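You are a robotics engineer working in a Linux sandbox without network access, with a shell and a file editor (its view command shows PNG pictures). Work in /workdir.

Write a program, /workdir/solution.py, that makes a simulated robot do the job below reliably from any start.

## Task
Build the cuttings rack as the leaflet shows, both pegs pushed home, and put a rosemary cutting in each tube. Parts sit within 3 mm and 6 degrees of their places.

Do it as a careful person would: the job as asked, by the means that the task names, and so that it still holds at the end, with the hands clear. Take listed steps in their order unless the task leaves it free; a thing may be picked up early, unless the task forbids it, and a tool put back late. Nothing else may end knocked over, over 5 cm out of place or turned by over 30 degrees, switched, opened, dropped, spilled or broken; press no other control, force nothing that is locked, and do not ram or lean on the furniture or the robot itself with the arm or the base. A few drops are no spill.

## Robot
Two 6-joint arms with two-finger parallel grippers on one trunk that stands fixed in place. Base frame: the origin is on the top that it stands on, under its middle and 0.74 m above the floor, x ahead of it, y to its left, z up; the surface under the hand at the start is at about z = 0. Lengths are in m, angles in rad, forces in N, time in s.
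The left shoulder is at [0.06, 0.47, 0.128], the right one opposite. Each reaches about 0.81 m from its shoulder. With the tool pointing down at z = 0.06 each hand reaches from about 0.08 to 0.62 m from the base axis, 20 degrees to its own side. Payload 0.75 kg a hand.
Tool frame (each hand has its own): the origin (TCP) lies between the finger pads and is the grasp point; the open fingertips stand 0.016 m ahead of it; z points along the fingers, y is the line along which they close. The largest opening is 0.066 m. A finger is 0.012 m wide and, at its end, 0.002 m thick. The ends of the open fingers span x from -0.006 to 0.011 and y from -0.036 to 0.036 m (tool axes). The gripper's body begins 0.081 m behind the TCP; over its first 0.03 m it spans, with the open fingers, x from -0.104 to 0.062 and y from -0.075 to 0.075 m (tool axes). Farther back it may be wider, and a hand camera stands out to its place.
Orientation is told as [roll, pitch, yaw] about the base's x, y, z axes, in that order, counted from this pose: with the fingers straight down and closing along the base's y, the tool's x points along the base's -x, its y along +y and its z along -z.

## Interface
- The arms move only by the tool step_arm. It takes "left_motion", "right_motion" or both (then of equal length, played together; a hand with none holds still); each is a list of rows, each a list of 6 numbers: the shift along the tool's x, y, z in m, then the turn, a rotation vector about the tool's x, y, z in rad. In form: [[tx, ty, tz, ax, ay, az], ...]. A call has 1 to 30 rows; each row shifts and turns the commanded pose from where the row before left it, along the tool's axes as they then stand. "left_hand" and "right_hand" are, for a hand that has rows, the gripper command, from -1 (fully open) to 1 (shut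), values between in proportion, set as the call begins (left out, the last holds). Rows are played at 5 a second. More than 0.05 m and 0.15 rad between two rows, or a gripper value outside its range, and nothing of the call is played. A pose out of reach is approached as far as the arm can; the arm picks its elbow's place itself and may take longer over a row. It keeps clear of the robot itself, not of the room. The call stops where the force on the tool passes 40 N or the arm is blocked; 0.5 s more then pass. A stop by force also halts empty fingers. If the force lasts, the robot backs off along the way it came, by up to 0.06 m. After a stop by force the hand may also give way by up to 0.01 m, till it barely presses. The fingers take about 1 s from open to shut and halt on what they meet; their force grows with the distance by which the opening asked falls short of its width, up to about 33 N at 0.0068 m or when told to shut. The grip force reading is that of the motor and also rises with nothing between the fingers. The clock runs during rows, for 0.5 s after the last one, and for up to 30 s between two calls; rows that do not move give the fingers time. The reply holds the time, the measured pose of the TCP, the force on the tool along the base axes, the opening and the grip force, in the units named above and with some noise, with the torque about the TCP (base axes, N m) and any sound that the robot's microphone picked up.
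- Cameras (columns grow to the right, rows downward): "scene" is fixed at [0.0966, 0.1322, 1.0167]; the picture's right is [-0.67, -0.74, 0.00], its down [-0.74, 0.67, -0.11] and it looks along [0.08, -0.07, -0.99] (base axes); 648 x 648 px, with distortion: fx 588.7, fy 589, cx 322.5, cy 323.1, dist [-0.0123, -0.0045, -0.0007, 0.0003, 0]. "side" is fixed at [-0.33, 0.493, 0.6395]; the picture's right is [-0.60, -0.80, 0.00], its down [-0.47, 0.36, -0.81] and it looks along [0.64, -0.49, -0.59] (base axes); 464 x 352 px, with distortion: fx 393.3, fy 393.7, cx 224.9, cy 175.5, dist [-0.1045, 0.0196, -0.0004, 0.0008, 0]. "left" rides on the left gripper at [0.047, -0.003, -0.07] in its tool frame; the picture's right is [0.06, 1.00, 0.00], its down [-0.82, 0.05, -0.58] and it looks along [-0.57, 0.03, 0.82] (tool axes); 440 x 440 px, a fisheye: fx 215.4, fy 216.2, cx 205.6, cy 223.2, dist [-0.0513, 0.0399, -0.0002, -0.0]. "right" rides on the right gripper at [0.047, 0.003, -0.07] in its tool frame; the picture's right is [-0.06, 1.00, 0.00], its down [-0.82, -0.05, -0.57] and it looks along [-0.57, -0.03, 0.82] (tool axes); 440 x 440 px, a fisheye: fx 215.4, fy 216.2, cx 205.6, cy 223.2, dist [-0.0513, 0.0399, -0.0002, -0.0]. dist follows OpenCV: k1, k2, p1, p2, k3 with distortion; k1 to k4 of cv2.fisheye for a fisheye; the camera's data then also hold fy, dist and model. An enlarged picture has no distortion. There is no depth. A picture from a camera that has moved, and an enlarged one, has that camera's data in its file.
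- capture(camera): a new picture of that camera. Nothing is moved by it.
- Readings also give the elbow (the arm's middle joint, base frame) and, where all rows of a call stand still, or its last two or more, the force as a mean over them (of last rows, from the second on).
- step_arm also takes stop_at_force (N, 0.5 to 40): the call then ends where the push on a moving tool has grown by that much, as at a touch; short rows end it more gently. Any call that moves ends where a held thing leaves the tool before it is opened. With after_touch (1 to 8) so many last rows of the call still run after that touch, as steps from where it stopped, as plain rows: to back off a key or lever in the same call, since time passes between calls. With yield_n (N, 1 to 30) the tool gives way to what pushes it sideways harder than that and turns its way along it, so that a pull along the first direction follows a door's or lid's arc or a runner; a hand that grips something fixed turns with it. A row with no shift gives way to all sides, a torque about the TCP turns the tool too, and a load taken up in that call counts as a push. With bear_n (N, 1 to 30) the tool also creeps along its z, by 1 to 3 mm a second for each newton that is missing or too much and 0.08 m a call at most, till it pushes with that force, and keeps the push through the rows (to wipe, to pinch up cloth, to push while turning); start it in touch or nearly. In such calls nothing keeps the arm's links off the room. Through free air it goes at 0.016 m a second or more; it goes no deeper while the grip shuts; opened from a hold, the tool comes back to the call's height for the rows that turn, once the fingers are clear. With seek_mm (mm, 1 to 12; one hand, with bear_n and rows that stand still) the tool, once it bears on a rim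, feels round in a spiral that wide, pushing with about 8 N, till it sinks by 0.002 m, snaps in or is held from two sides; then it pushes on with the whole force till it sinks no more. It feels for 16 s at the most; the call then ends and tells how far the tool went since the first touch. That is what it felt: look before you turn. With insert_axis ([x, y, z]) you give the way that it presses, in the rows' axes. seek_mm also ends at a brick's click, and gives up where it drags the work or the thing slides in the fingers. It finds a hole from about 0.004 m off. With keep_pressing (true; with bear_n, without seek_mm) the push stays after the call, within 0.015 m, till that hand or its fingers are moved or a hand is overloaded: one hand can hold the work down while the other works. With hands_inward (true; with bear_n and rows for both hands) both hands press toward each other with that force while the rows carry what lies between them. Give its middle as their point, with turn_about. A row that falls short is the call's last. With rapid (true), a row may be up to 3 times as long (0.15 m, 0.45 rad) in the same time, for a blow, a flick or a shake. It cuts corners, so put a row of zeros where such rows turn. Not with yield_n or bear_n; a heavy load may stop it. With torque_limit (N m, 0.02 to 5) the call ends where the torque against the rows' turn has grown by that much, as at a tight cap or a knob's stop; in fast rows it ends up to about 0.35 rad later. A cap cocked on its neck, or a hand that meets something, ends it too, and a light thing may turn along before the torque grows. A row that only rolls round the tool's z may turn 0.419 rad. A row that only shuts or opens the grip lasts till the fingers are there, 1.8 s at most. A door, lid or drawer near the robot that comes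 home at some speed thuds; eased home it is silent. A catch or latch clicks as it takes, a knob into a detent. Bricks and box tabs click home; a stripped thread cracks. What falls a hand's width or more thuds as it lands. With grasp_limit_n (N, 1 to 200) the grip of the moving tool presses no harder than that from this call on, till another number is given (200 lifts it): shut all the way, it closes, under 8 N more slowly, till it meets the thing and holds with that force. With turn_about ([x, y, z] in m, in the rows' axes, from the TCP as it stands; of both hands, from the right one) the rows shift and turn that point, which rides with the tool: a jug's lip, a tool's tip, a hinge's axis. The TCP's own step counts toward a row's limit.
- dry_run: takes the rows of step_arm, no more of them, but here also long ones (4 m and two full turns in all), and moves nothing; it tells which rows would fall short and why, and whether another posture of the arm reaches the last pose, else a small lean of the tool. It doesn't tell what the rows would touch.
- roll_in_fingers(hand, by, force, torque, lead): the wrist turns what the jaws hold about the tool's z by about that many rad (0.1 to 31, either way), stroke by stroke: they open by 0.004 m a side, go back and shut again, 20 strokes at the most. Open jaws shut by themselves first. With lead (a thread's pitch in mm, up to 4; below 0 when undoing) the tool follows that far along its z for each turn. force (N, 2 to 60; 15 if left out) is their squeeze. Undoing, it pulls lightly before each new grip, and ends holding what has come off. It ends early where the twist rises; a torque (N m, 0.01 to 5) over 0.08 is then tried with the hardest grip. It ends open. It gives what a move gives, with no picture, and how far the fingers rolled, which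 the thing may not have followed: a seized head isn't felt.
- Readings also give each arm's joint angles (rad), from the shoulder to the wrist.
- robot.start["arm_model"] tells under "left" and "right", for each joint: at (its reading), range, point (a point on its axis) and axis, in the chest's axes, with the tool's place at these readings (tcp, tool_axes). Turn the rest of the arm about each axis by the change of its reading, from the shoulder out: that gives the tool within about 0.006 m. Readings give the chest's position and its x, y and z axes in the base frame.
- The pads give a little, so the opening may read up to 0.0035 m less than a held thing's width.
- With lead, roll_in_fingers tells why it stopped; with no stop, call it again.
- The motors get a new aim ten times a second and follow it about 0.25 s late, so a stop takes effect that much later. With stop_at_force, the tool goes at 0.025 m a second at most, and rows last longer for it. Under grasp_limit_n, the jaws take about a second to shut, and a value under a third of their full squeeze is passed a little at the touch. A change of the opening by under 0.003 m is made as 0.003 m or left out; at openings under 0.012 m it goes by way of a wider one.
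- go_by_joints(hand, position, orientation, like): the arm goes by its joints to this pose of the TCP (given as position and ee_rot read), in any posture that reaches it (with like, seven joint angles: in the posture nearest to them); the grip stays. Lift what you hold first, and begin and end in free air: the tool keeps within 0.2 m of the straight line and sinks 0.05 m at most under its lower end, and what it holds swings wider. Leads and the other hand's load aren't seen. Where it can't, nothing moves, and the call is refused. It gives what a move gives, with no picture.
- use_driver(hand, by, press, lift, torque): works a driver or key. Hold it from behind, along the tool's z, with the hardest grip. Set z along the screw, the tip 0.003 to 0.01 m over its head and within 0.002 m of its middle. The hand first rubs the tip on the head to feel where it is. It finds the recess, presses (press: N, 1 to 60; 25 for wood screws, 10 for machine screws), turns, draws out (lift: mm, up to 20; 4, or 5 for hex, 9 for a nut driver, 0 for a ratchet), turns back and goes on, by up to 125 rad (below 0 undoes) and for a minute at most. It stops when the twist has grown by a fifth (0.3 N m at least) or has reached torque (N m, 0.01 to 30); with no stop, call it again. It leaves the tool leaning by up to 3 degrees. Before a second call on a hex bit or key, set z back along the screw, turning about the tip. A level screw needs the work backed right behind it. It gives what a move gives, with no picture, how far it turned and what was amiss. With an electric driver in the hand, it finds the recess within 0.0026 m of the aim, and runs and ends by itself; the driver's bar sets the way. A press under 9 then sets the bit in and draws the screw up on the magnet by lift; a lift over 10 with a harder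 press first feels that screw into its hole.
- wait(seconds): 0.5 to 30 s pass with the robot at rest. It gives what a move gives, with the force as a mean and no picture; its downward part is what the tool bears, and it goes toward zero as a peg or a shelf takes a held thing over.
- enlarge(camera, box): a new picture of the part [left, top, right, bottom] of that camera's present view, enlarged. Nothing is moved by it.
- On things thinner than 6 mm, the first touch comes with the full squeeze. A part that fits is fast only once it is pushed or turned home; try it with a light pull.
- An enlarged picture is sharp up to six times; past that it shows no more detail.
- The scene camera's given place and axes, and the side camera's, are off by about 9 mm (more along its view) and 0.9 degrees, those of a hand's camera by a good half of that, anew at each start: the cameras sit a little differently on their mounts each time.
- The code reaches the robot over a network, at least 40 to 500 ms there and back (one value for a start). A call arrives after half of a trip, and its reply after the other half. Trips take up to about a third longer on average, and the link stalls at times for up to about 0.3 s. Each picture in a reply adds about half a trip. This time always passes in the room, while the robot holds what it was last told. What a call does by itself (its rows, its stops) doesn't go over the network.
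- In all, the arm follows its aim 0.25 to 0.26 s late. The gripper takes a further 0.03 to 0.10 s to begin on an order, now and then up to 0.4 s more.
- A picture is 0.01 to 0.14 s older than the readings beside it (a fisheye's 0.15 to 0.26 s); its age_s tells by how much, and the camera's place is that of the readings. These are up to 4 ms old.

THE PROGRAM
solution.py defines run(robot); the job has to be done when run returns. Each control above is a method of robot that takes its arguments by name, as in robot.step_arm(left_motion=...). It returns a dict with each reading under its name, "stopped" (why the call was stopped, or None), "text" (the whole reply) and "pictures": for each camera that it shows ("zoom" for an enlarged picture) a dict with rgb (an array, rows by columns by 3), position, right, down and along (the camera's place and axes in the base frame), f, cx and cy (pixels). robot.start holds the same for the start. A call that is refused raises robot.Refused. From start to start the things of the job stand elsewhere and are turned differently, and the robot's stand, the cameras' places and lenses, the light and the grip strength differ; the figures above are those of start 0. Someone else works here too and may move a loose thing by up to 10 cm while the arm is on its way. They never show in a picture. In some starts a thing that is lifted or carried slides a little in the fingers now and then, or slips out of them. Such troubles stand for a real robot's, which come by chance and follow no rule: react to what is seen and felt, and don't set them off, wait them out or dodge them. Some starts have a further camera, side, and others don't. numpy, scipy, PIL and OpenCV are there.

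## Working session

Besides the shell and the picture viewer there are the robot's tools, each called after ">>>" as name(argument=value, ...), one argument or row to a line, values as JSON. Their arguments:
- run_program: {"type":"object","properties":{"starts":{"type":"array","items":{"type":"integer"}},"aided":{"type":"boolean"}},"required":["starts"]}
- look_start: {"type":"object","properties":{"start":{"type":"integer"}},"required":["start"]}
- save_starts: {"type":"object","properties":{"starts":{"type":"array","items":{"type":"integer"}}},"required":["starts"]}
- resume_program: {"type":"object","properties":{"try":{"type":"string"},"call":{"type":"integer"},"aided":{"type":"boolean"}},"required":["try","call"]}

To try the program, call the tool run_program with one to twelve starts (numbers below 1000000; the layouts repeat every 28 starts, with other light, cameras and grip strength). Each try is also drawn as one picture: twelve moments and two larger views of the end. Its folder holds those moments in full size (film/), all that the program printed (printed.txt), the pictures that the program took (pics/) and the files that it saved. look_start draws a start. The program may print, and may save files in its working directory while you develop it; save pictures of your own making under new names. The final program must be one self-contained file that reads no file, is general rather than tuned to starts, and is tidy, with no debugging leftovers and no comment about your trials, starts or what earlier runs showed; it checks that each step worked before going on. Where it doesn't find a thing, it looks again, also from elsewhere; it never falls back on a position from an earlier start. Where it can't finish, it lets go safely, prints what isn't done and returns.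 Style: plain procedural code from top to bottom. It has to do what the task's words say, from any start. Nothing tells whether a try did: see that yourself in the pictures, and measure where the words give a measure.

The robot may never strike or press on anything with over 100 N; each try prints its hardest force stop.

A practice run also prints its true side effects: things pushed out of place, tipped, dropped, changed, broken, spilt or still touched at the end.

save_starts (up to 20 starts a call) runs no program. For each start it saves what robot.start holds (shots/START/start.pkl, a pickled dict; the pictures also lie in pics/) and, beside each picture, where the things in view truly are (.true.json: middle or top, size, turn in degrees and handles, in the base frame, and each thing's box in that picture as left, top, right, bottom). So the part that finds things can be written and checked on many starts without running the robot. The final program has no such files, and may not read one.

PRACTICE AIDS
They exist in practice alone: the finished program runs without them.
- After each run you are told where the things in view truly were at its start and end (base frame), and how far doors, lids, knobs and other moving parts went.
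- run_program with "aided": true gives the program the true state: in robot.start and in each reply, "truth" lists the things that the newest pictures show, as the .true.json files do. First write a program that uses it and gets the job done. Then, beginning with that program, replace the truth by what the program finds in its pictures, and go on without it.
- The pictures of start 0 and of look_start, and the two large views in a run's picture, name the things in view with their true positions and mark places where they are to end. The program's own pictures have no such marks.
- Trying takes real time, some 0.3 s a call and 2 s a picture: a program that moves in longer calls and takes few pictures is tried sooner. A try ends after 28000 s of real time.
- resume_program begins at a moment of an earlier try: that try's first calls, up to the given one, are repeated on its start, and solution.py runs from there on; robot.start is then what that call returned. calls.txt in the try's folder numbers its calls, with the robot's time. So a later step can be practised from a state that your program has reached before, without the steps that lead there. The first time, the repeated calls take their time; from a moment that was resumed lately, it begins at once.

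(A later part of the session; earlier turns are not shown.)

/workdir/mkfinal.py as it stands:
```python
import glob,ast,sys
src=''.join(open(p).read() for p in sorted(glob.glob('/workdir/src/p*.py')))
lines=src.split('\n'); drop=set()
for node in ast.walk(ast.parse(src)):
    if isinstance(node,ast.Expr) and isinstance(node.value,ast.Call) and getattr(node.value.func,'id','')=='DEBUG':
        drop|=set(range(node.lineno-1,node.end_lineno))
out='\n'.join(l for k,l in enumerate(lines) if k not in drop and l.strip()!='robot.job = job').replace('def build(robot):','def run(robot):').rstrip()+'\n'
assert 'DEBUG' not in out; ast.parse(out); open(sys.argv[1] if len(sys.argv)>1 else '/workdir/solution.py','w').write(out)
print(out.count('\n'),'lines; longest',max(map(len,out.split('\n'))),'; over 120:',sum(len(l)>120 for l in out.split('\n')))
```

```bash
cd /workdir; for d in 037_start163 037_start152; do echo == $d; grep "caught\|setback\|seat tube\|plan tube\|closed\|look tube\|forced\|mouth" runs/$d/debug.txt | awk '$1>255' | grep -v "closed 2[5-9]" | cut -c1-150 | head -60; done
```

```text
== 037_start163
280 t535 plan tube 0.00 left 0.00 0.00 None
284 t545 look tube 0.55 [0.06 1.87 0.16] [ 0.67 -0.22  0.03]
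287 t549 look tube 0.61 [-0.55 -0.6   0.31] [-0.14  0.3   0.  ]
291 t556 closed 24.60
314 t590 caught tube 11.57
344 t631 seat tube [0.74, 0.58, -0.04, -0.04] [ 0.08  0.2  -0.31] [ 0.17 -0.27  0.  ]
344 t631 plan tube 0.00 left 0.00 0.00 None
347 t637 look tube 0.56 [0.43 1.74 0.13] [ 0.74 -0.25  0.02]
350 t641 look tube 0.56 [ 0.48 -2.47  0.05] [-1.22 -0.31 -0.01]
354 t648 closed 24.60
357 t655 forced lay failed the tube cannot be put down from this grip
367 t673 look tube 0.65 [-3.13  1.79 -0.  ] [-0.23 -0.03 -0.  ]
367 t673 setback forced drop
409 t801 seat tube [0.0, -0.04, -0.04, -0.04] [0. 0. 0.] [0. 0. 0.]
415 t819 seat tube [0.62, 0.56, 0.52, 0.3] [-0.8   0.28  0.55] [ 0.17 -0.03  0.  ]
415 t819 plan tube 0.00 left 0.00 0.00 None
420 t831 look tube 0.55 [ 2.09  0.51 -0.15] [ 0.41 -0.35  0.  ]
423 t835 look tube 0.72 [-0.09 -0.48 -0.  ] [-0.54 -0.74 -0.01]
427 t842 closed 24.60
458 t885 seat tube [0.69, 0.42, -0.02, -0.04] [ 0.96 -0.6   0.08] [ 0.11 -0.05 -0.  ]
458 t885 plan tube 0.00 left 0.06 15.00 None
461 t890 look tube 0.68 [-0.19  1.46  0.07] [0.49 0.1  0.  ]
464 t894 look tube 0.78 [-1.06 -1.3   0.35] [-0.6   0.42  0.  ]
468 t901 closed 24.60
480 t923 setback the tube has slid too far up in the fingers
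490 t955 seat tube [0.63, 0.49, 0.46, -0.01] [ 0.53 -0.76  0.3 ] [ 0.02  0.05 -0.  ]
490 t955 seat tube [0.77, 0.65, -0.04, 0.48] [-0.42 -0.46 -0.06] [ 0.03 -0.05 -0.  ]
490 t955 setback the tube cannot be set in from this grip
501 t986 seat tube [0.75, 0.58, 0.53, 0.26] [ 0.46 -0.57  0.2 ] [0.05 0.03 0.  ]
501 t986 seat tube [0.7, 0.63, 0.48, 0.47] [-0.51 -0.47  0.06] [-0.14 -0.04  0.  ]
513 t1015 look tube 0.73 [-1.42 -1.02  0.22] [-0.47  0.36 -0.  ]
513 t1015 plan tube 0.00 left 0.00 0.00 None
516 t1018 look tube 0.63 [1.08 1.   0.09] [ 0.23 -0.56  0.02]
519 t1022 look tube 0.69 [ 0.05 -0.13 -0.21] [-0.01 -0.01  0.  ]
523 t1030 closed 24.60
552 t1070 seat tube [0.73, 0.57, -0.04, -0.04] [ 0.13 -0.72 -0.14] [ 0.04 -0.24  0.  ]
570 t1102 press mouth [[0.25, 0.28, 0.29, 0.29, 0.19, 0.38], [0.2, 0.27, 0.27, 0.23, 0.2, 0.31]] [336.09 380.38   7.35]
570 t1102 plan tube 0.00 left 0.69 45.00 None
573 t1106 look tube 0.37 [-2.6  -3.43 -0.59] [-0.38 -0.02 -0.61]
576 t1110 look tube 0.39 [ 0.21 -0.15 -0.08] [-0.05 -0.03 -0.14]
580 t1118 closed 0.00
581 t1120 setback the fingers did not close on the tube
604 t1187 seat tube [0.65, 0.61, 0.49, 0.13] [-0.2  -0.44 -0.16] [ 0.14 -0.01  0.  ]
604 t1187 seat tube [0.65, 0.54, -0.04, -0.04] [ 0.65 -0.9  -0.41] [0.05 0.06 0.  ]
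604 t1187 seat tube [0.68, 0.59, -0.04, 0.4] [0.02 0.4  0.34] [0.11 0.11 0.  ]
627 t1237 press mouth [[0.57, 0.56, 0.52, 0.76, 0.67, 0.36], [0.42, 0.57, 0.54, 0.54, 0.49, 0.41]] [345.64 197.73  11.98]
627 t1237 plan tube 0.00 left 3.87 75.00 ('right', np.float64(0.315504634172715), 25.0, array([ 3.5,  0. , 10. ]))
632 t1260 look tube 0.51 [-1.21 -0.26  0.06] [ 0.22 -0.12  0.2 ]
635 t1263 look tube 0.55 [-0.18  0.03 -0.52] [-0.12  0.06  0.05]
639 t1270 closed 24.30
651 t1291 look tube 0.43 [ 0.84  0.61 -0.68] [ 0.28 -0.66  0.01]
651 t1291 plan tube 0.00 left 0.06 0.00 None
656 t1307 look tube 0.65 [-0.27 -0.74  0.22] [-0.44  0.54 -0.02]
659 t1311 look tube 0.68 [-0.17 -0.03  0.31] [-0.06  0.15 -0.  ]
663 t1318 closed 24.30
695 t1362 seat tube [0.72, 0.54, -0.04, -0.04] [-0.11 -0.13 -0.05] [ 0.06 -0.22 -0.  ]
765 t1489 closed 23.40
821 t1598 closed 23.40
== 037_start152
272 t482 plan tube 0.00 left 0.00 0.00 None
275 t487 look tube 0.59 [3.65 0.64 0.11] [ 0.18 -1.32 -0.01]
278 t491 look tube 0.57 [1.14 0.05 0.08] [-0.01 -0.64 -0.  ]
282 t498 closed 24.50
316 t545 seat tube [0.71, 0.48, -0.04, -0.04] [ 0.06 -0.11  0.01] [ 0.09  0.33 -0.  ]
316 t545 plan tube 0.00 left 0.00 0.00 None
319 t551 look tube 0.57 [1.22 1.38 0.06] [ 0.65 -0.32 -0.  ]
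322 t555 look tube 0.60 [ 0.27 -0.31  0.28] [-0.04 -0.18 -0.  ]
326 t562 closed 24.50
329 t570 forced lay failed the tube cannot be put down from this grip
339 t586 look tube 0.62 [-0.57  0.39 -0.15] [-0.24 -0.27  0.  ]
339 t586 setback forced drop
370 t674 seat tube [0.75, 0.56, 0.46, -0.04] [ 0.95 -0.7   0.11] [-0.05 -0.   -0.  ]
373 t679 plan tube 0.00 left 0.00 0.00 None
376 t684 look tube 0.58 [-0.03 -0.16 -0.31] [-0.12 -0.07  0.  ]
379 t688 look tube 0.58 [ 0.15  0.51 -0.51] [ 0.11 -0.09  0.  ]
383 t695 closed 24.50
414 t736 seat tube [0.68, 0.45, -0.04, -0.04] [ 0.15  0.6  -0.25] [ 0.19  0.29 -0.  ]
414 t736 plan tube 0.00 left 0.00 0.00 None
417 t741 look tube 0.65 [0.61 1.6  0.1 ] [0.56 0.07 0.  ]
420 t745 look tube 0.61 [ 0.08 -0.66  0.18] [-0.18 -0.14 -0.  ]
424 t751 closed 24.50
461 t805 seat tube [0.41, 0.41, 0.64, -0.04] [-1.19  0.75 15.42] [ 0.52 -1.   -0.  ]
466 t821 seat tube [0.41, 0.4, 0.4, 0.28] [ 2.93 -1.7   2.5 ] [0.79 0.44 0.  ]
471 t838 seat tube [0.38, 0.37, 0.49, 0.41] [-0.97 -1.39 15.4 ] [-0.5  -0.97  0.  ]
471 t838 setback a tube does not sit in its place
480 t860 seat tube [0.71, 0.53, 0.41, -0.04] [ 0.04 -0.17 -0.18] [ 0.07  0.23 -0.  ]
480 t860 seat tube [0.73, 0.59, 0.1, -0.04] [0.1  1.43 0.4 ] [ 0.67  0.41 -0.  ]
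483 t865 plan tube 0.00 left 0.04 0.00 None
486 t870 look tube 0.75 [-0.41  0.13 -0.03] [ 0.22  0.2  -0.02]
489 t874 look tube 0.74 [-1.2   0.94  0.17] [ 0.37  0.51 -0.  ]
493 t880 closed 23.80
516 t911 caught tube 11.26
543 t947 seat tube [0.72, 0.51, -0.04, -0.04] [0.22 0.04 0.18] [-0.01  0.12  0.  ]
543 t947 plan tube 0.00 left 0.06 15.00 None
546 t952 look tube 0.67 [-0.03  1.57  0.07] [ 0.59  0.17 -0.  ]
549 t956 look tube 0.65 [ 0.   -0.37  0.18] [-0.02 -0.07 -0.  ]
553 t962 closed 24.50
570 t990 caught tube 87.48
580 t1005 caught tube 87.39
613 t1051 seat tube [0.76, 0.5, -0.04, -0.04] [0.85 0.06 0.34] [-0.08 -0.61 -0.  ]
```

```bash
cd /workdir && python mkfinal.py && python lint.py solution.py && grep -c DEBUG solution.py; awk 'length>120' solution.py | wc -l; wc -l solution.py; cp solution.py final_v3.py; diff <(cat final_v2.py) final_v3.py | head -200
```

```text
1997 lines; longest 120 ; over 120: 0
unused top ['run']
attrs never read {None}
0
0
1997 solution.py
837c837
< # The share of a part's edges that must show: to find it anew, and to bear it out where it is known to be.
---
> # The share of a part's edges that must show: to find it anew, to bear it out where it is known to be, and in its seat.
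841a842
> TO_SIT = {"upright": 0.4, "rail": 0.5, "peg": 0.4, "tube": 0.28, "cutting": 0.36}
876a878,887
> def glassy(pic, T, others):
>     """How well the colours bear out an upright tube at T. Its rim is greyer than the wood round an empty hole."""
>     points = apply(T, loft([(124.5, 11.7)])[0])
>     seen = in_sight(pic, points, others)
>     if seen.sum() < 8:
>         return 1.0
>     red, blue = sample(chroma(pic), project(pic, points[seen])[None])[0].T
>     return float(np.clip(np.percentile(blue - red, 20) / 0.08, 0, 1))
> 
> 
956c967
<     """How far to trust a new find: not in another part's room, less where one was lost, a cutting only by its green."""
---
>     """How far to trust a new find: not in another part's room, less where one was lost, and by its colours."""
961,962c972,974
<     green = np.median([leafy(pic, T, solids(job)) for pic in pics]) if kind == "cutting" else 1.0
<     return green * 0.9 ** sum(norm(middle_of(shape, T) - spot) < 0.015 for spot in lost)
---
>     test = leafy if kind == "cutting" else glassy if kind == "tube" and T[2, 2] > 0.9 else None
>     colours = np.median([test(pic, T, solids(job)) for pic in pics]) if test else 1.0
>     return colours * 0.9 ** sum(norm(middle_of(shape, T) - spot) < 0.015 for spot in lost)
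1454,1455c1466,1467
< def grip_fit(job, arm, pic, swing, shift, turn):
<     """Fits the held part, swung about the pads by an angle. Gives how well it fits, and its pose in the tool.
---
> def grip_fit(job, arm, pic, guess, shift, turn):
>     """Fits the held part from a guess of its pose in the tool. Gives how well it fits, and that pose.
1459,1460c1471,1472
<     tool, pad = tool_pose(arm, pic.q), pose(p=arm.hold.pad)
<     T, frame = tool @ pad @ pose(ry(swing)) @ inv(pad) @ arm.in_tool, tool @ pad
---
>     tool = tool_pose(arm, pic.q)
>     T, frame = tool @ guess, tool @ pose(p=arm.hold.pad)
1469,1470c1481,1485
< def measure_grip(job, arm, pic, may_have_swung=False):
<     """Measures how the held part sits in the fingers. Tells whether the picture shows it."""
---
> def measure_grip(job, arm, pic, in_free_air=False):
>     """Measures how the held part sits in the fingers. Tells whether the picture shows it.
> 
>     In free air, where all of the part shows, it is also sought swung about the pads, and a tube slid up.
>     """
1473,1475c1488,1495
<     fits = [(0.0, *grip_fit(job, arm, pic, 0, 0.0015, 0.04)), (0.03, *grip_fit(job, arm, pic, 0, 0.007, 0.2))]
<     if may_have_swung and max(fit[1] for fit in fits) < 0.62:
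<         fits += [(0.13, *grip_fit(job, arm, pic, swing, 0.004, 0.12)) for swing in np.arange(-1.5, 1.6, 0.25)]
---
>     fits = [(handicap, *grip_fit(job, arm, pic, arm.in_tool, shift, turn))
>             for handicap, shift, turn in ((0.0, 0.0015, 0.04), (0.03, 0.007, 0.2))]
>     pad, best, starts = pose(p=arm.hold.pad), max(fit[1] for fit in fits), []
>     if in_free_air and best < 0.62:
>         starts += [pad @ pose(ry(swing)) @ inv(pad) @ arm.in_tool for swing in np.arange(-1.5, 1.6, 0.25)]
>     if in_free_air and best < 0.4 and arm.held.kind == "tube":
>         starts += [arm.in_tool @ pose(p=UP * slid) for slid in np.arange(0.012, 0.05, 0.008)]
>     fits += [(0.13, *grip_fit(job, arm, pic, guess, 0.004, 0.12)) for guess in starts]
1511a1532,1533
>         if spot.kind == "tube" and not any(other.begun for other in job.places if other.kind == "cutting"):
>             score *= glassy(pic, T, solids(job, [spot.part]))
1528c1550
<             if score > TO_SEE[spot.kind] and sits(spot, off):
---
>             if score > TO_SIT[spot.kind] and sits(spot, off):
1551c1573,1575
<         "tube": [(95, 89, 85), (85, 74, 55, 35, 25, 19), (19, 13, 7), (7, 3)], "cutting": [(13, 7, 3)]}
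---
>         "tube": [(95, 89, 82), (82, 70, 55, 35, 25, 19), (19, 13, 7), (7, 3)], "cutting": [(13, 7, 3)]}
> # Below this height a part that lags is not drawn back: a peg may hold fast, and a tube is past the edge of its socket.
> AS_GOOD_AS_IN = {"peg": 0.018, "tube": 0.0095}
1619a1644,1645
>     if spot.kind == "tube" and apply(inv(arm.in_tool), arm.hold.pad)[2] < 0.096:
>         raise Setback("the tube has slid too far up in the fingers")
1675d1700
<     A peg that is nearly home is not drawn back, as it may hold fast and take the rack along.
1692c1717
<         anew = lag > 0.0028 and (spot.kind != "peg" or stages[-1] + lag > 0.018)
---
>         anew = lag > 0.0028 and stages[-1] + lag > AS_GOOD_AS_IN.get(spot.kind, 0.0)
```

>>> run_program(
  starts=[138,139,140,159],
)

```text
start 138: the program ran to its end; ended at 1622 s after 822 calls; force stops 0; side effects: none; picture: runs/038_start138/film.png
truly, at the start (base frame, m): slate base middle [0.256, 0.0, 0.012], turned -90.0 degrees; oak rail middle [0.441, 0.011, 0.008], turned 90.0 degrees; oak upright middle [0.376, 0.215, 0.081], turned -90.0 degrees; walnut peg middle [0.276, 0.222, 0.05], turned -94.0 degrees; clear tube middle [0.226, 0.275, 0.067], turned -90.0 degrees; clear tube middle [0.286, 0.275, 0.067], turned -90.0 degrees; clear tube middle [0.346, 0.275, 0.067], turned -90.0 degrees; clear tube middle [0.406, 0.275, 0.067], turned -90.0 degrees; oak upright middle [0.376, -0.215, 0.091], turned -90.0 degrees; walnut peg middle [0.256, -0.23, 0.06], turned -79.0 degrees; corked cutting middle [0.354, -0.111, 0.015], turned 29.0 degrees; corked cutting middle [0.121, -0.023, 0.015], turned 54.0 degrees; corked cutting middle [0.122, -0.104, 0.015], turned -131.0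 degrees; corked cutting middle [0.467, -0.291, 0.014], turned 166.0 degrees; rack leaflet middle [0.602, 0.037, 0.133], turned -89.0 degrees; water tank middle [0.399, -0.405, 0.05], turned -90.0 degrees
truly, at the end (base frame, m): slate base middle [0.256, 0.0, 0.012], turned -90.0 degrees; oak rail middle [0.255, 0.0, 0.092], turned 90.0 degrees; oak upright middle [0.256, 0.125, 0.065], turned -90.0 degrees; walnut peg middle [0.269, 0.125, 0.104], turned 90.0 degrees; clear tube middle [0.255, 0.078, 0.071], turned -105.0 degrees; clear tube middle [0.255, -0.025, 0.071], turned -105.0 degrees; clear tube middle [0.256, 0.026, 0.071], turned -126.0 degrees; clear tube middle [0.255, -0.077, 0.071], turned -165.0 degrees; oak upright middle [0.256, -0.125, 0.065], turned -90.0 degrees; walnut peg middle [0.269, -0.125, 0.104], turned 90.0 degrees; corked cutting middle [0.255, -0.077, 0.138], turned 122.0 degrees; corked cutting middle [0.255, -0.024, 0.138], turned 105.0 degrees; corked cutting middle [0.256, 0.078, 0.138], turned 73.0 degrees; corked cutting middle [0.256, 0.026, 0.138], turned -96.0 degrees; pipe cross middle [0.284, -0.515, 0.021], turned -90.0 degrees; waterer base middle [0.309, -0.75, 0.022], turned -90.0 degrees
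Setback: the rail has met something short of its place
Setback: the tube does not go in
The rack is built and planted.

start 139: the program ran to its end; ended at 1199 s after 704 calls; force stops 0; side effects: none; picture: runs/038_start139/film.png
truly, at the start (base frame, m): slate base middle [0.256, 0.1, 0.012], turned -90.0 degrees; oak rail middle [0.394, 0.104, 0.008], turned -86.0 degrees; oak upright middle [0.376, 0.315, 0.081], turned -90.0 degrees; walnut peg middle [0.259, 0.328, 0.05], turned -79.0 degrees; clear tube middle [0.226, 0.375, 0.067], turned -90.0 degrees; clear tube middle [0.286, 0.375, 0.067], turned -90.0 degrees; clear tube middle [0.346, 0.375, 0.067], turned -90.0 degrees; clear tube middle [0.406, 0.375, 0.067], turned -90.0 degrees; oak upright middle [0.376, -0.115, 0.091], turned -90.0 degrees; walnut peg middle [0.28, -0.135, 0.06], turned -74.0 degrees; corked cutting middle [0.24, -0.277, 0.014], turned -139.0 degrees; corked cutting middle [0.148, 0.119, 0.015], turned -151.0 degrees; corked cutting middle [0.179, -0.281, 0.015], turned -101.0 degrees; corked cutting middle [0.113, -0.023, 0.015], turned 43.0 degrees; rack leaflet middle [0.576, 0.006, 0.133], turned -91.0 degrees; water tank middle [0.399, -0.305, 0.05], turned -90.0 degrees
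truly, at the end (base frame, m): slate base middle [0.256, 0.1, 0.012], turned -90.0 degrees; oak rail middle [0.256, 0.1, 0.092], turned -90.0 degrees; oak upright middle [0.256, 0.225, 0.065], turned -90.0 degrees; walnut peg middle [0.242, 0.225, 0.104], turned -89.0 degrees; clear tube middle [0.256, 0.178, 0.071], turned -120.0 degrees; clear tube middle [0.256, 0.126, 0.071], turned -119.0 degrees; clear tube middle [0.256, 0.074, 0.071], turned -135.0 degrees; clear tube middle [0.255, 0.023, 0.071], turned -135.0 degrees; oak upright middle [0.256, -0.025, 0.065], turned -90.0 degrees; walnut peg middle [0.243, -0.025, 0.104], turned -90.0 degrees; corked cutting middle [0.256, 0.075, 0.138], turned -131.0 degrees; corked cutting middle [0.256, 0.178, 0.138], turned -26.0 degrees; corked cutting middle [0.256, 0.126, 0.138], turned -159.0 degrees; corked cutting middle [0.255, 0.023, 0.138], turned -142.0 degrees; waterer base middle [0.309, -0.65, 0.022], turned -90.0 degrees; pipe cross middle [0.284, -0.415, 0.021], turned -90.0 degrees
The rack is built and planted.

start 140: the program ran to its end; ended at 1917 s after 817 calls; force stops 0; side effects: none; picture: runs/038_start140/film.png
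truly, at the start (base frame, m): slate base middle [0.192, 0.134, 0.012], turned 54.0 degrees; oak rail middle [0.386, 0.122, 0.008], turned -89.0 degrees; oak upright middle [0.376, 0.315, 0.081], turned -90.0 degrees; walnut peg middle [0.264, 0.321, 0.05], turned -86.0 degrees; clear tube middle [0.226, 0.375, 0.067], turned -90.0 degrees; clear tube middle [0.286, 0.375, 0.067], turned -90.0 degrees; clear tube middle [0.346, 0.375, 0.067], turned -90.0 degrees; clear tube middle [0.406, 0.375, 0.067], turned -90.0 degrees; oak upright middle [0.376, -0.115, 0.091], turned -90.0 degrees; walnut peg middle [0.273, -0.132, 0.06], turned -75.0 degrees; corked cutting middle [0.272, -0.07, 0.014], turned -105.0 degrees; corked cutting middle [0.466, -0.162, 0.015], turned -158.0 degrees; corked cutting middle [0.371, -0.224, 0.015], turned 76.0 degrees; corked cutting middle [0.089, -0.241, 0.015], turned -172.0 degrees; rack leaflet middle [0.598, 0.116, 0.133], turned -85.0 degrees; water tank middle [0.399, -0.305, 0.05], turned -90.0 degrees
truly, at the end (base frame, m): slate base middle [0.192, 0.134, 0.012], turned 54.0 degrees; oak rail middle [0.191, 0.134, 0.092], turned -126.0 degrees; oak upright middle [0.119, 0.032, 0.065], turned -126.0 degrees; walnut peg middle [0.276, 0.228, 0.104], turned 54.0 degrees; clear tube middle [0.237, 0.197, 0.071], turned -141.0 degrees; clear tube middle [0.207, 0.156, 0.071], turned -155.0 degrees; clear tube middle [0.176, 0.113, 0.071], turned -156.0 degrees; clear tube middle [0.146, 0.07, 0.071], turned -156.0 degrees; oak upright middle [0.265, 0.236, 0.065], turned 54.0 degrees; walnut peg middle [0.13, 0.024, 0.104], turned 54.0 degrees; corked cutting middle [0.207, 0.155, 0.138], turned 64.0 degrees; corked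 cutting middle [0.176, 0.113, 0.138], turned 174.0 degrees; corked cutting middle [0.146, 0.07, 0.138], turned 80.0 degrees; corked cutting middle [0.237, 0.197, 0.138], turned 176.0 degrees; waterer base middle [0.309, -0.65, 0.022], turned -90.0 degrees; pipe cross middle [0.284, -0.415, 0.021], turned -90.0 degrees
Setback: the left arm was stopped: stopped in row 7 (left hand): the held thing left the tool; the commanded pose is now the measured one
Setback: the left arm cannot follow a straight line there
Setback: the cutting is not where it was
Setback: the cutting is not where it seemed to be
Setback: the cutting is not where it was
The rack is built and planted.

start 159: the program ran to its end; ended at 1161 s after 633 calls; force stops 0; side effects: none; picture: runs/038_start159/film.png
truly, at the start (base frame, m): slate base middle [0.26, 0.069, 0.012], turned 95.0 degrees; oak rail middle [0.396, 0.099, 0.008], turned 77.0 degrees; oak upright middle [0.376, 0.315, 0.081], turned -90.0 degrees; walnut peg middle [0.295, 0.322, 0.05], turned -81.0 degrees; clear tube middle [0.226, 0.375, 0.067], turned -90.0 degrees; clear tube middle [0.286, 0.375, 0.067], turned -90.0 degrees; clear tube middle [0.346, 0.375, 0.067], turned -90.0 degrees; clear tube middle [0.406, 0.375, 0.067], turned -90.0 degrees; oak upright middle [0.376, -0.115, 0.091], turned -90.0 degrees; walnut peg middle [0.257, -0.112, 0.06], turned 9.0 degrees; corked cutting middle [0.147, 0.169, 0.015], turned 0.0 degrees; corked cutting middle [0.118, -0.002, 0.015], turned -24.0 degrees; corked cutting middle [0.11, -0.259, 0.015], turned -64.0 degrees; corked cutting middle [0.346, -0.24, 0.015], turned -52.0 degrees; rack leaflet middle [0.568, 0.056, 0.133], turned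 -89.0 degrees; water tank middle [0.399, -0.305, 0.05], turned -90.0 degrees
truly, at the end (base frame, m): slate base middle [0.26, 0.069, 0.012], turned 95.0 degrees; oak rail middle [0.26, 0.069, 0.092], turned 94.0 degrees; oak upright middle [0.25, 0.194, 0.065], turned -85.0 degrees; walnut peg middle [0.264, 0.195, 0.104], turned 96.0 degrees; clear tube middle [0.253, 0.147, 0.071], turned -114.0 degrees; clear tube middle [0.257, 0.096, 0.071], turned -131.0 degrees; clear tube middle [0.261, 0.044, 0.071], turned -131.0 degrees; clear tube middle [0.266, -0.009, 0.071], turned -145.0 degrees; oak upright middle [0.269, -0.055, 0.065], turned -86.0 degrees; walnut peg middle [0.283, -0.055, 0.104], turned 94.0 degrees; corked cutting middle [0.253, 0.147, 0.138], turned 118.0 degrees; corked cutting middle [0.261, 0.044, 0.138], turned -109.0 degrees; corked cutting middle [0.257, 0.096, 0.138], turned 89.0 degrees; corked cutting middle [0.266, -0.008, 0.138], turned -160.0 degrees; waterer base middle [0.309, -0.65, 0.022], turned -90.0 degrees; pipe cross middle [0.284, -0.415, 0.021], turned -90.0 degrees
The rack is built and planted.
```

```bash
cd /workdir && cmp solution.py final_v3.py && ls runs | tail -8; for s in 138 140; do cat runs/038_start$s/printed.txt; ls runs/038_start$s/pics | wc -l; done
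```

```text
035_start136
035_start137
037_start152
037_start163
038_start138
038_start139
038_start140
038_start159
Setback: the rail has met something short of its place
Setback: the tube does not go in
The rack is built and planted.
458
Setback: the left arm was stopped: stopped in row 7 (left hand): the held thing left the tool; the commanded pose is now the measured one
Setback: the left arm cannot follow a straight line there
Setback: the cutting is not where it was
Setback: the cutting is not where it seemed to be
Setback: the cutting is not where it was
The rack is built and planted.
474
```

View /workdir/runs/038_start140/film.png

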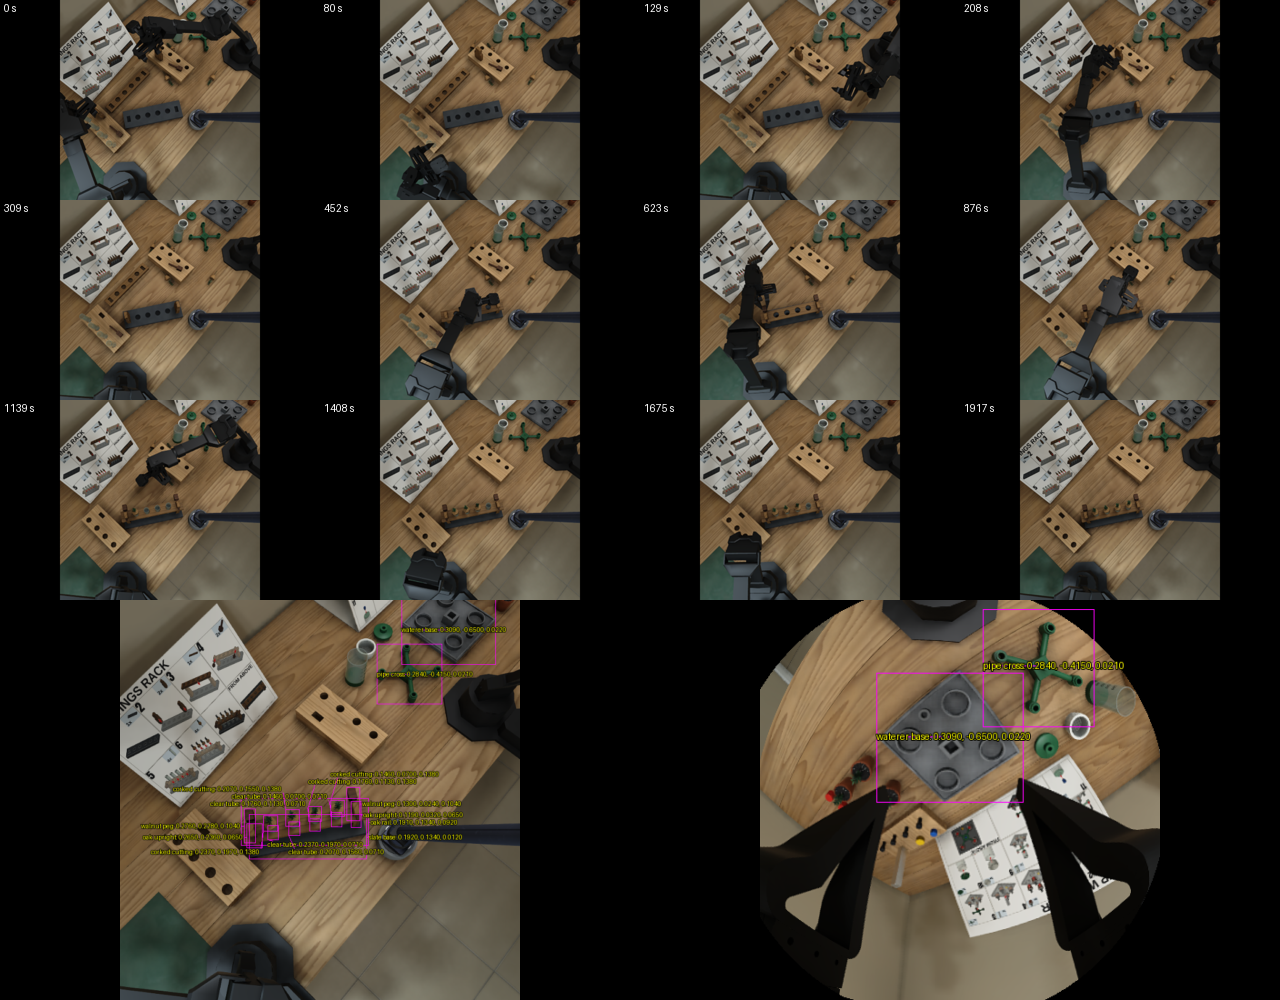

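```bash
cd /workdir && awk '{print}' runs/038_start140/calls.txt | cut -c1-150 | sed -n '640,817p' | grep -v "^.*wait" | awk 'NR%1==0' | cut -c1-110 | head -190
```

```text
640 1369.2 s capture
642 1379.3 s step_arm
643 1380.6 s step_arm
644 1380.9 s enlarge
645 1381.4 s enlarge
646 1381.8 s enlarge
647 1382.3 s enlarge
648 1396.0 s step_arm
649 1400.3 s step_arm
650 1400.6 s capture
651 1401.8 s step_arm
652 1408.1 s step_arm
653 1408.4 s capture
654 1409.6 s step_arm
655 1413.3 s step_arm
656 1413.6 s capture
657 1438.3 s step_arm
658 1445.4 s step_arm
659 1446.4 s step_arm
660 1446.7 s capture
661 1449.2 s step_arm
662 1456.2 s step_arm
663 1456.5 s capture
664 1465.9 s step_arm
665 1472.8 s step_arm
666 1474.0 s step_arm
667 1474.2 s capture
668 1482.0 s step_arm
669 1488.9 s step_arm
670 1491.5 s step_arm
671 1491.8 s capture
672 1496.7 s step_arm
673 1503.4 s step_arm
674 1508.8 s step_arm
675 1509.0 s capture
676 1515.4 s step_arm
677 1520.2 s step_arm
678 1520.5 s capture
679 1521.7 s step_arm
680 1527.2 s step_arm
681 1527.5 s capture
683 1536.2 s step_arm
684 1536.5 s enlarge
685 1537.0 s enlarge
686 1537.5 s enlarge
687 1537.9 s enlarge
688 1548.4 s step_arm
689 1552.5 s step_arm
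690 1552.8 s capture
691 1554.0 s step_arm
692 1558.3 s step_arm
693 1558.6 s capture
694 1559.7 s step_arm
695 1564.5 s step_arm
696 1564.8 s capture
697 1589.3 s step_arm
698 1592.5 s step_arm
699 1598.5 s step_arm
700 1598.8 s capture
701 1601.2 s step_arm
702 1607.2 s step_arm
703 1611.8 s step_arm
704 1612.1 s capture
705 1614.0 s step_arm
706 1619.1 s step_arm
707 1619.4 s capture
708 1626.2 s step_arm
709 1633.0 s step_arm
710 1634.2 s step_arm
711 1634.5 s capture
712 1636.6 s step_arm
713 1640.2 s step_arm
714 1645.6 s step_arm
715 1645.9 s capture
717 1655.1 s step_arm
718 1655.4 s enlarge
719 1655.8 s enlarge
720 1656.3 s enlarge
721 1656.7 s enlarge
722 1666.7 s step_arm
723 1671.0 s step_arm
724 1671.3 s capture
725 1672.5 s step_arm
726 1675.3 s step_arm
727 1675.6 s capture
728 1676.8 s step_arm
729 1685.4 s step_arm
730 1686.8 s step_arm
731 1687.1 s capture
732 1710.1 s step_arm
733 1717.0 s step_arm
734 1718.2 s step_arm
735 1718.5 s capture
736 1720.5 s step_arm
737 1724.1 s step_arm
738 1724.4 s capture
739 1726.2 s step_arm
740 1733.2 s step_arm
741 1735.6 s step_arm
742 1735.9 s capture
743 1741.4 s step_arm
744 1746.2 s step_arm
745 1746.5 s capture
746 1753.2 s step_arm
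747 1757.0 s step_arm
748 1762.5 s step_arm
749 1763.0 s capture
750 1770.9 s step_arm
751 1773.8 s step_arm
752 1774.1 s capture
753 1777.3 s step_arm
754 1779.5 s step_arm
755 1779.8 s capture
756 1781.8 s step_arm
757 1783.5 s step_arm
758 1785.3 s step_arm
759 1787.1 s step_arm
760 1789.3 s step_arm
761 1789.6 s capture
762 1795.7 s step_arm
763 1795.9 s capture
764 1798.2 s step_arm
765 1800.0 s step_arm
766 1801.8 s step_arm
767 1803.7 s step_arm
768 1805.0 s step_arm
769 1807.6 s step_arm
770 1809.0 s step_arm
771 1809.2 s capture
772 1810.5 s step_arm
773 1816.6 s step_arm
774 1823.4 s step_arm
775 1823.8 s capture
776 1826.2 s step_arm
777 1828.4 s step_arm
778 1828.7 s capture
779 1830.9 s step_arm
780 1832.7 s step_arm
781 1834.4 s step_arm
782 1836.7 s step_arm
783 1838.9 s step_arm
784 1839.2 s capture
785 1847.6 s step_arm
786 1847.8 s capture
787 1851.1 s step_arm
788 1851.4 s capture
789 1854.0 s step_arm
790 1855.8 s step_arm
791 1857.7 s step_arm
792 1859.4 s step_arm
793 1861.2 s step_arm
794 1863.0 s step_arm
795 1864.8 s step_arm
796 1865.2 s capture
797 1867.4 s step_arm
798 1867.7 s capture
799 1869.9 s step_arm
800 1871.0 s step_arm
801 1873.7 s step_arm
802 1875.2 s step_arm
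803 1875.5 s capture
804 1877.1 s step_arm
805 1882.9 s step_arm
806 1883.2 s capture
807 1885.1 s step_arm
808 1891.0 s step_arm
809 1891.2 s capture
810 1893.2 s step_arm
811 1897.8 s step_arm
812 1903.9 s step_arm
813 1904.2 s capture
814 1906.0 s step_arm
815 1909.3 s step_arm
816 1909.5 s capture
817 1916.7 s step_arm
```

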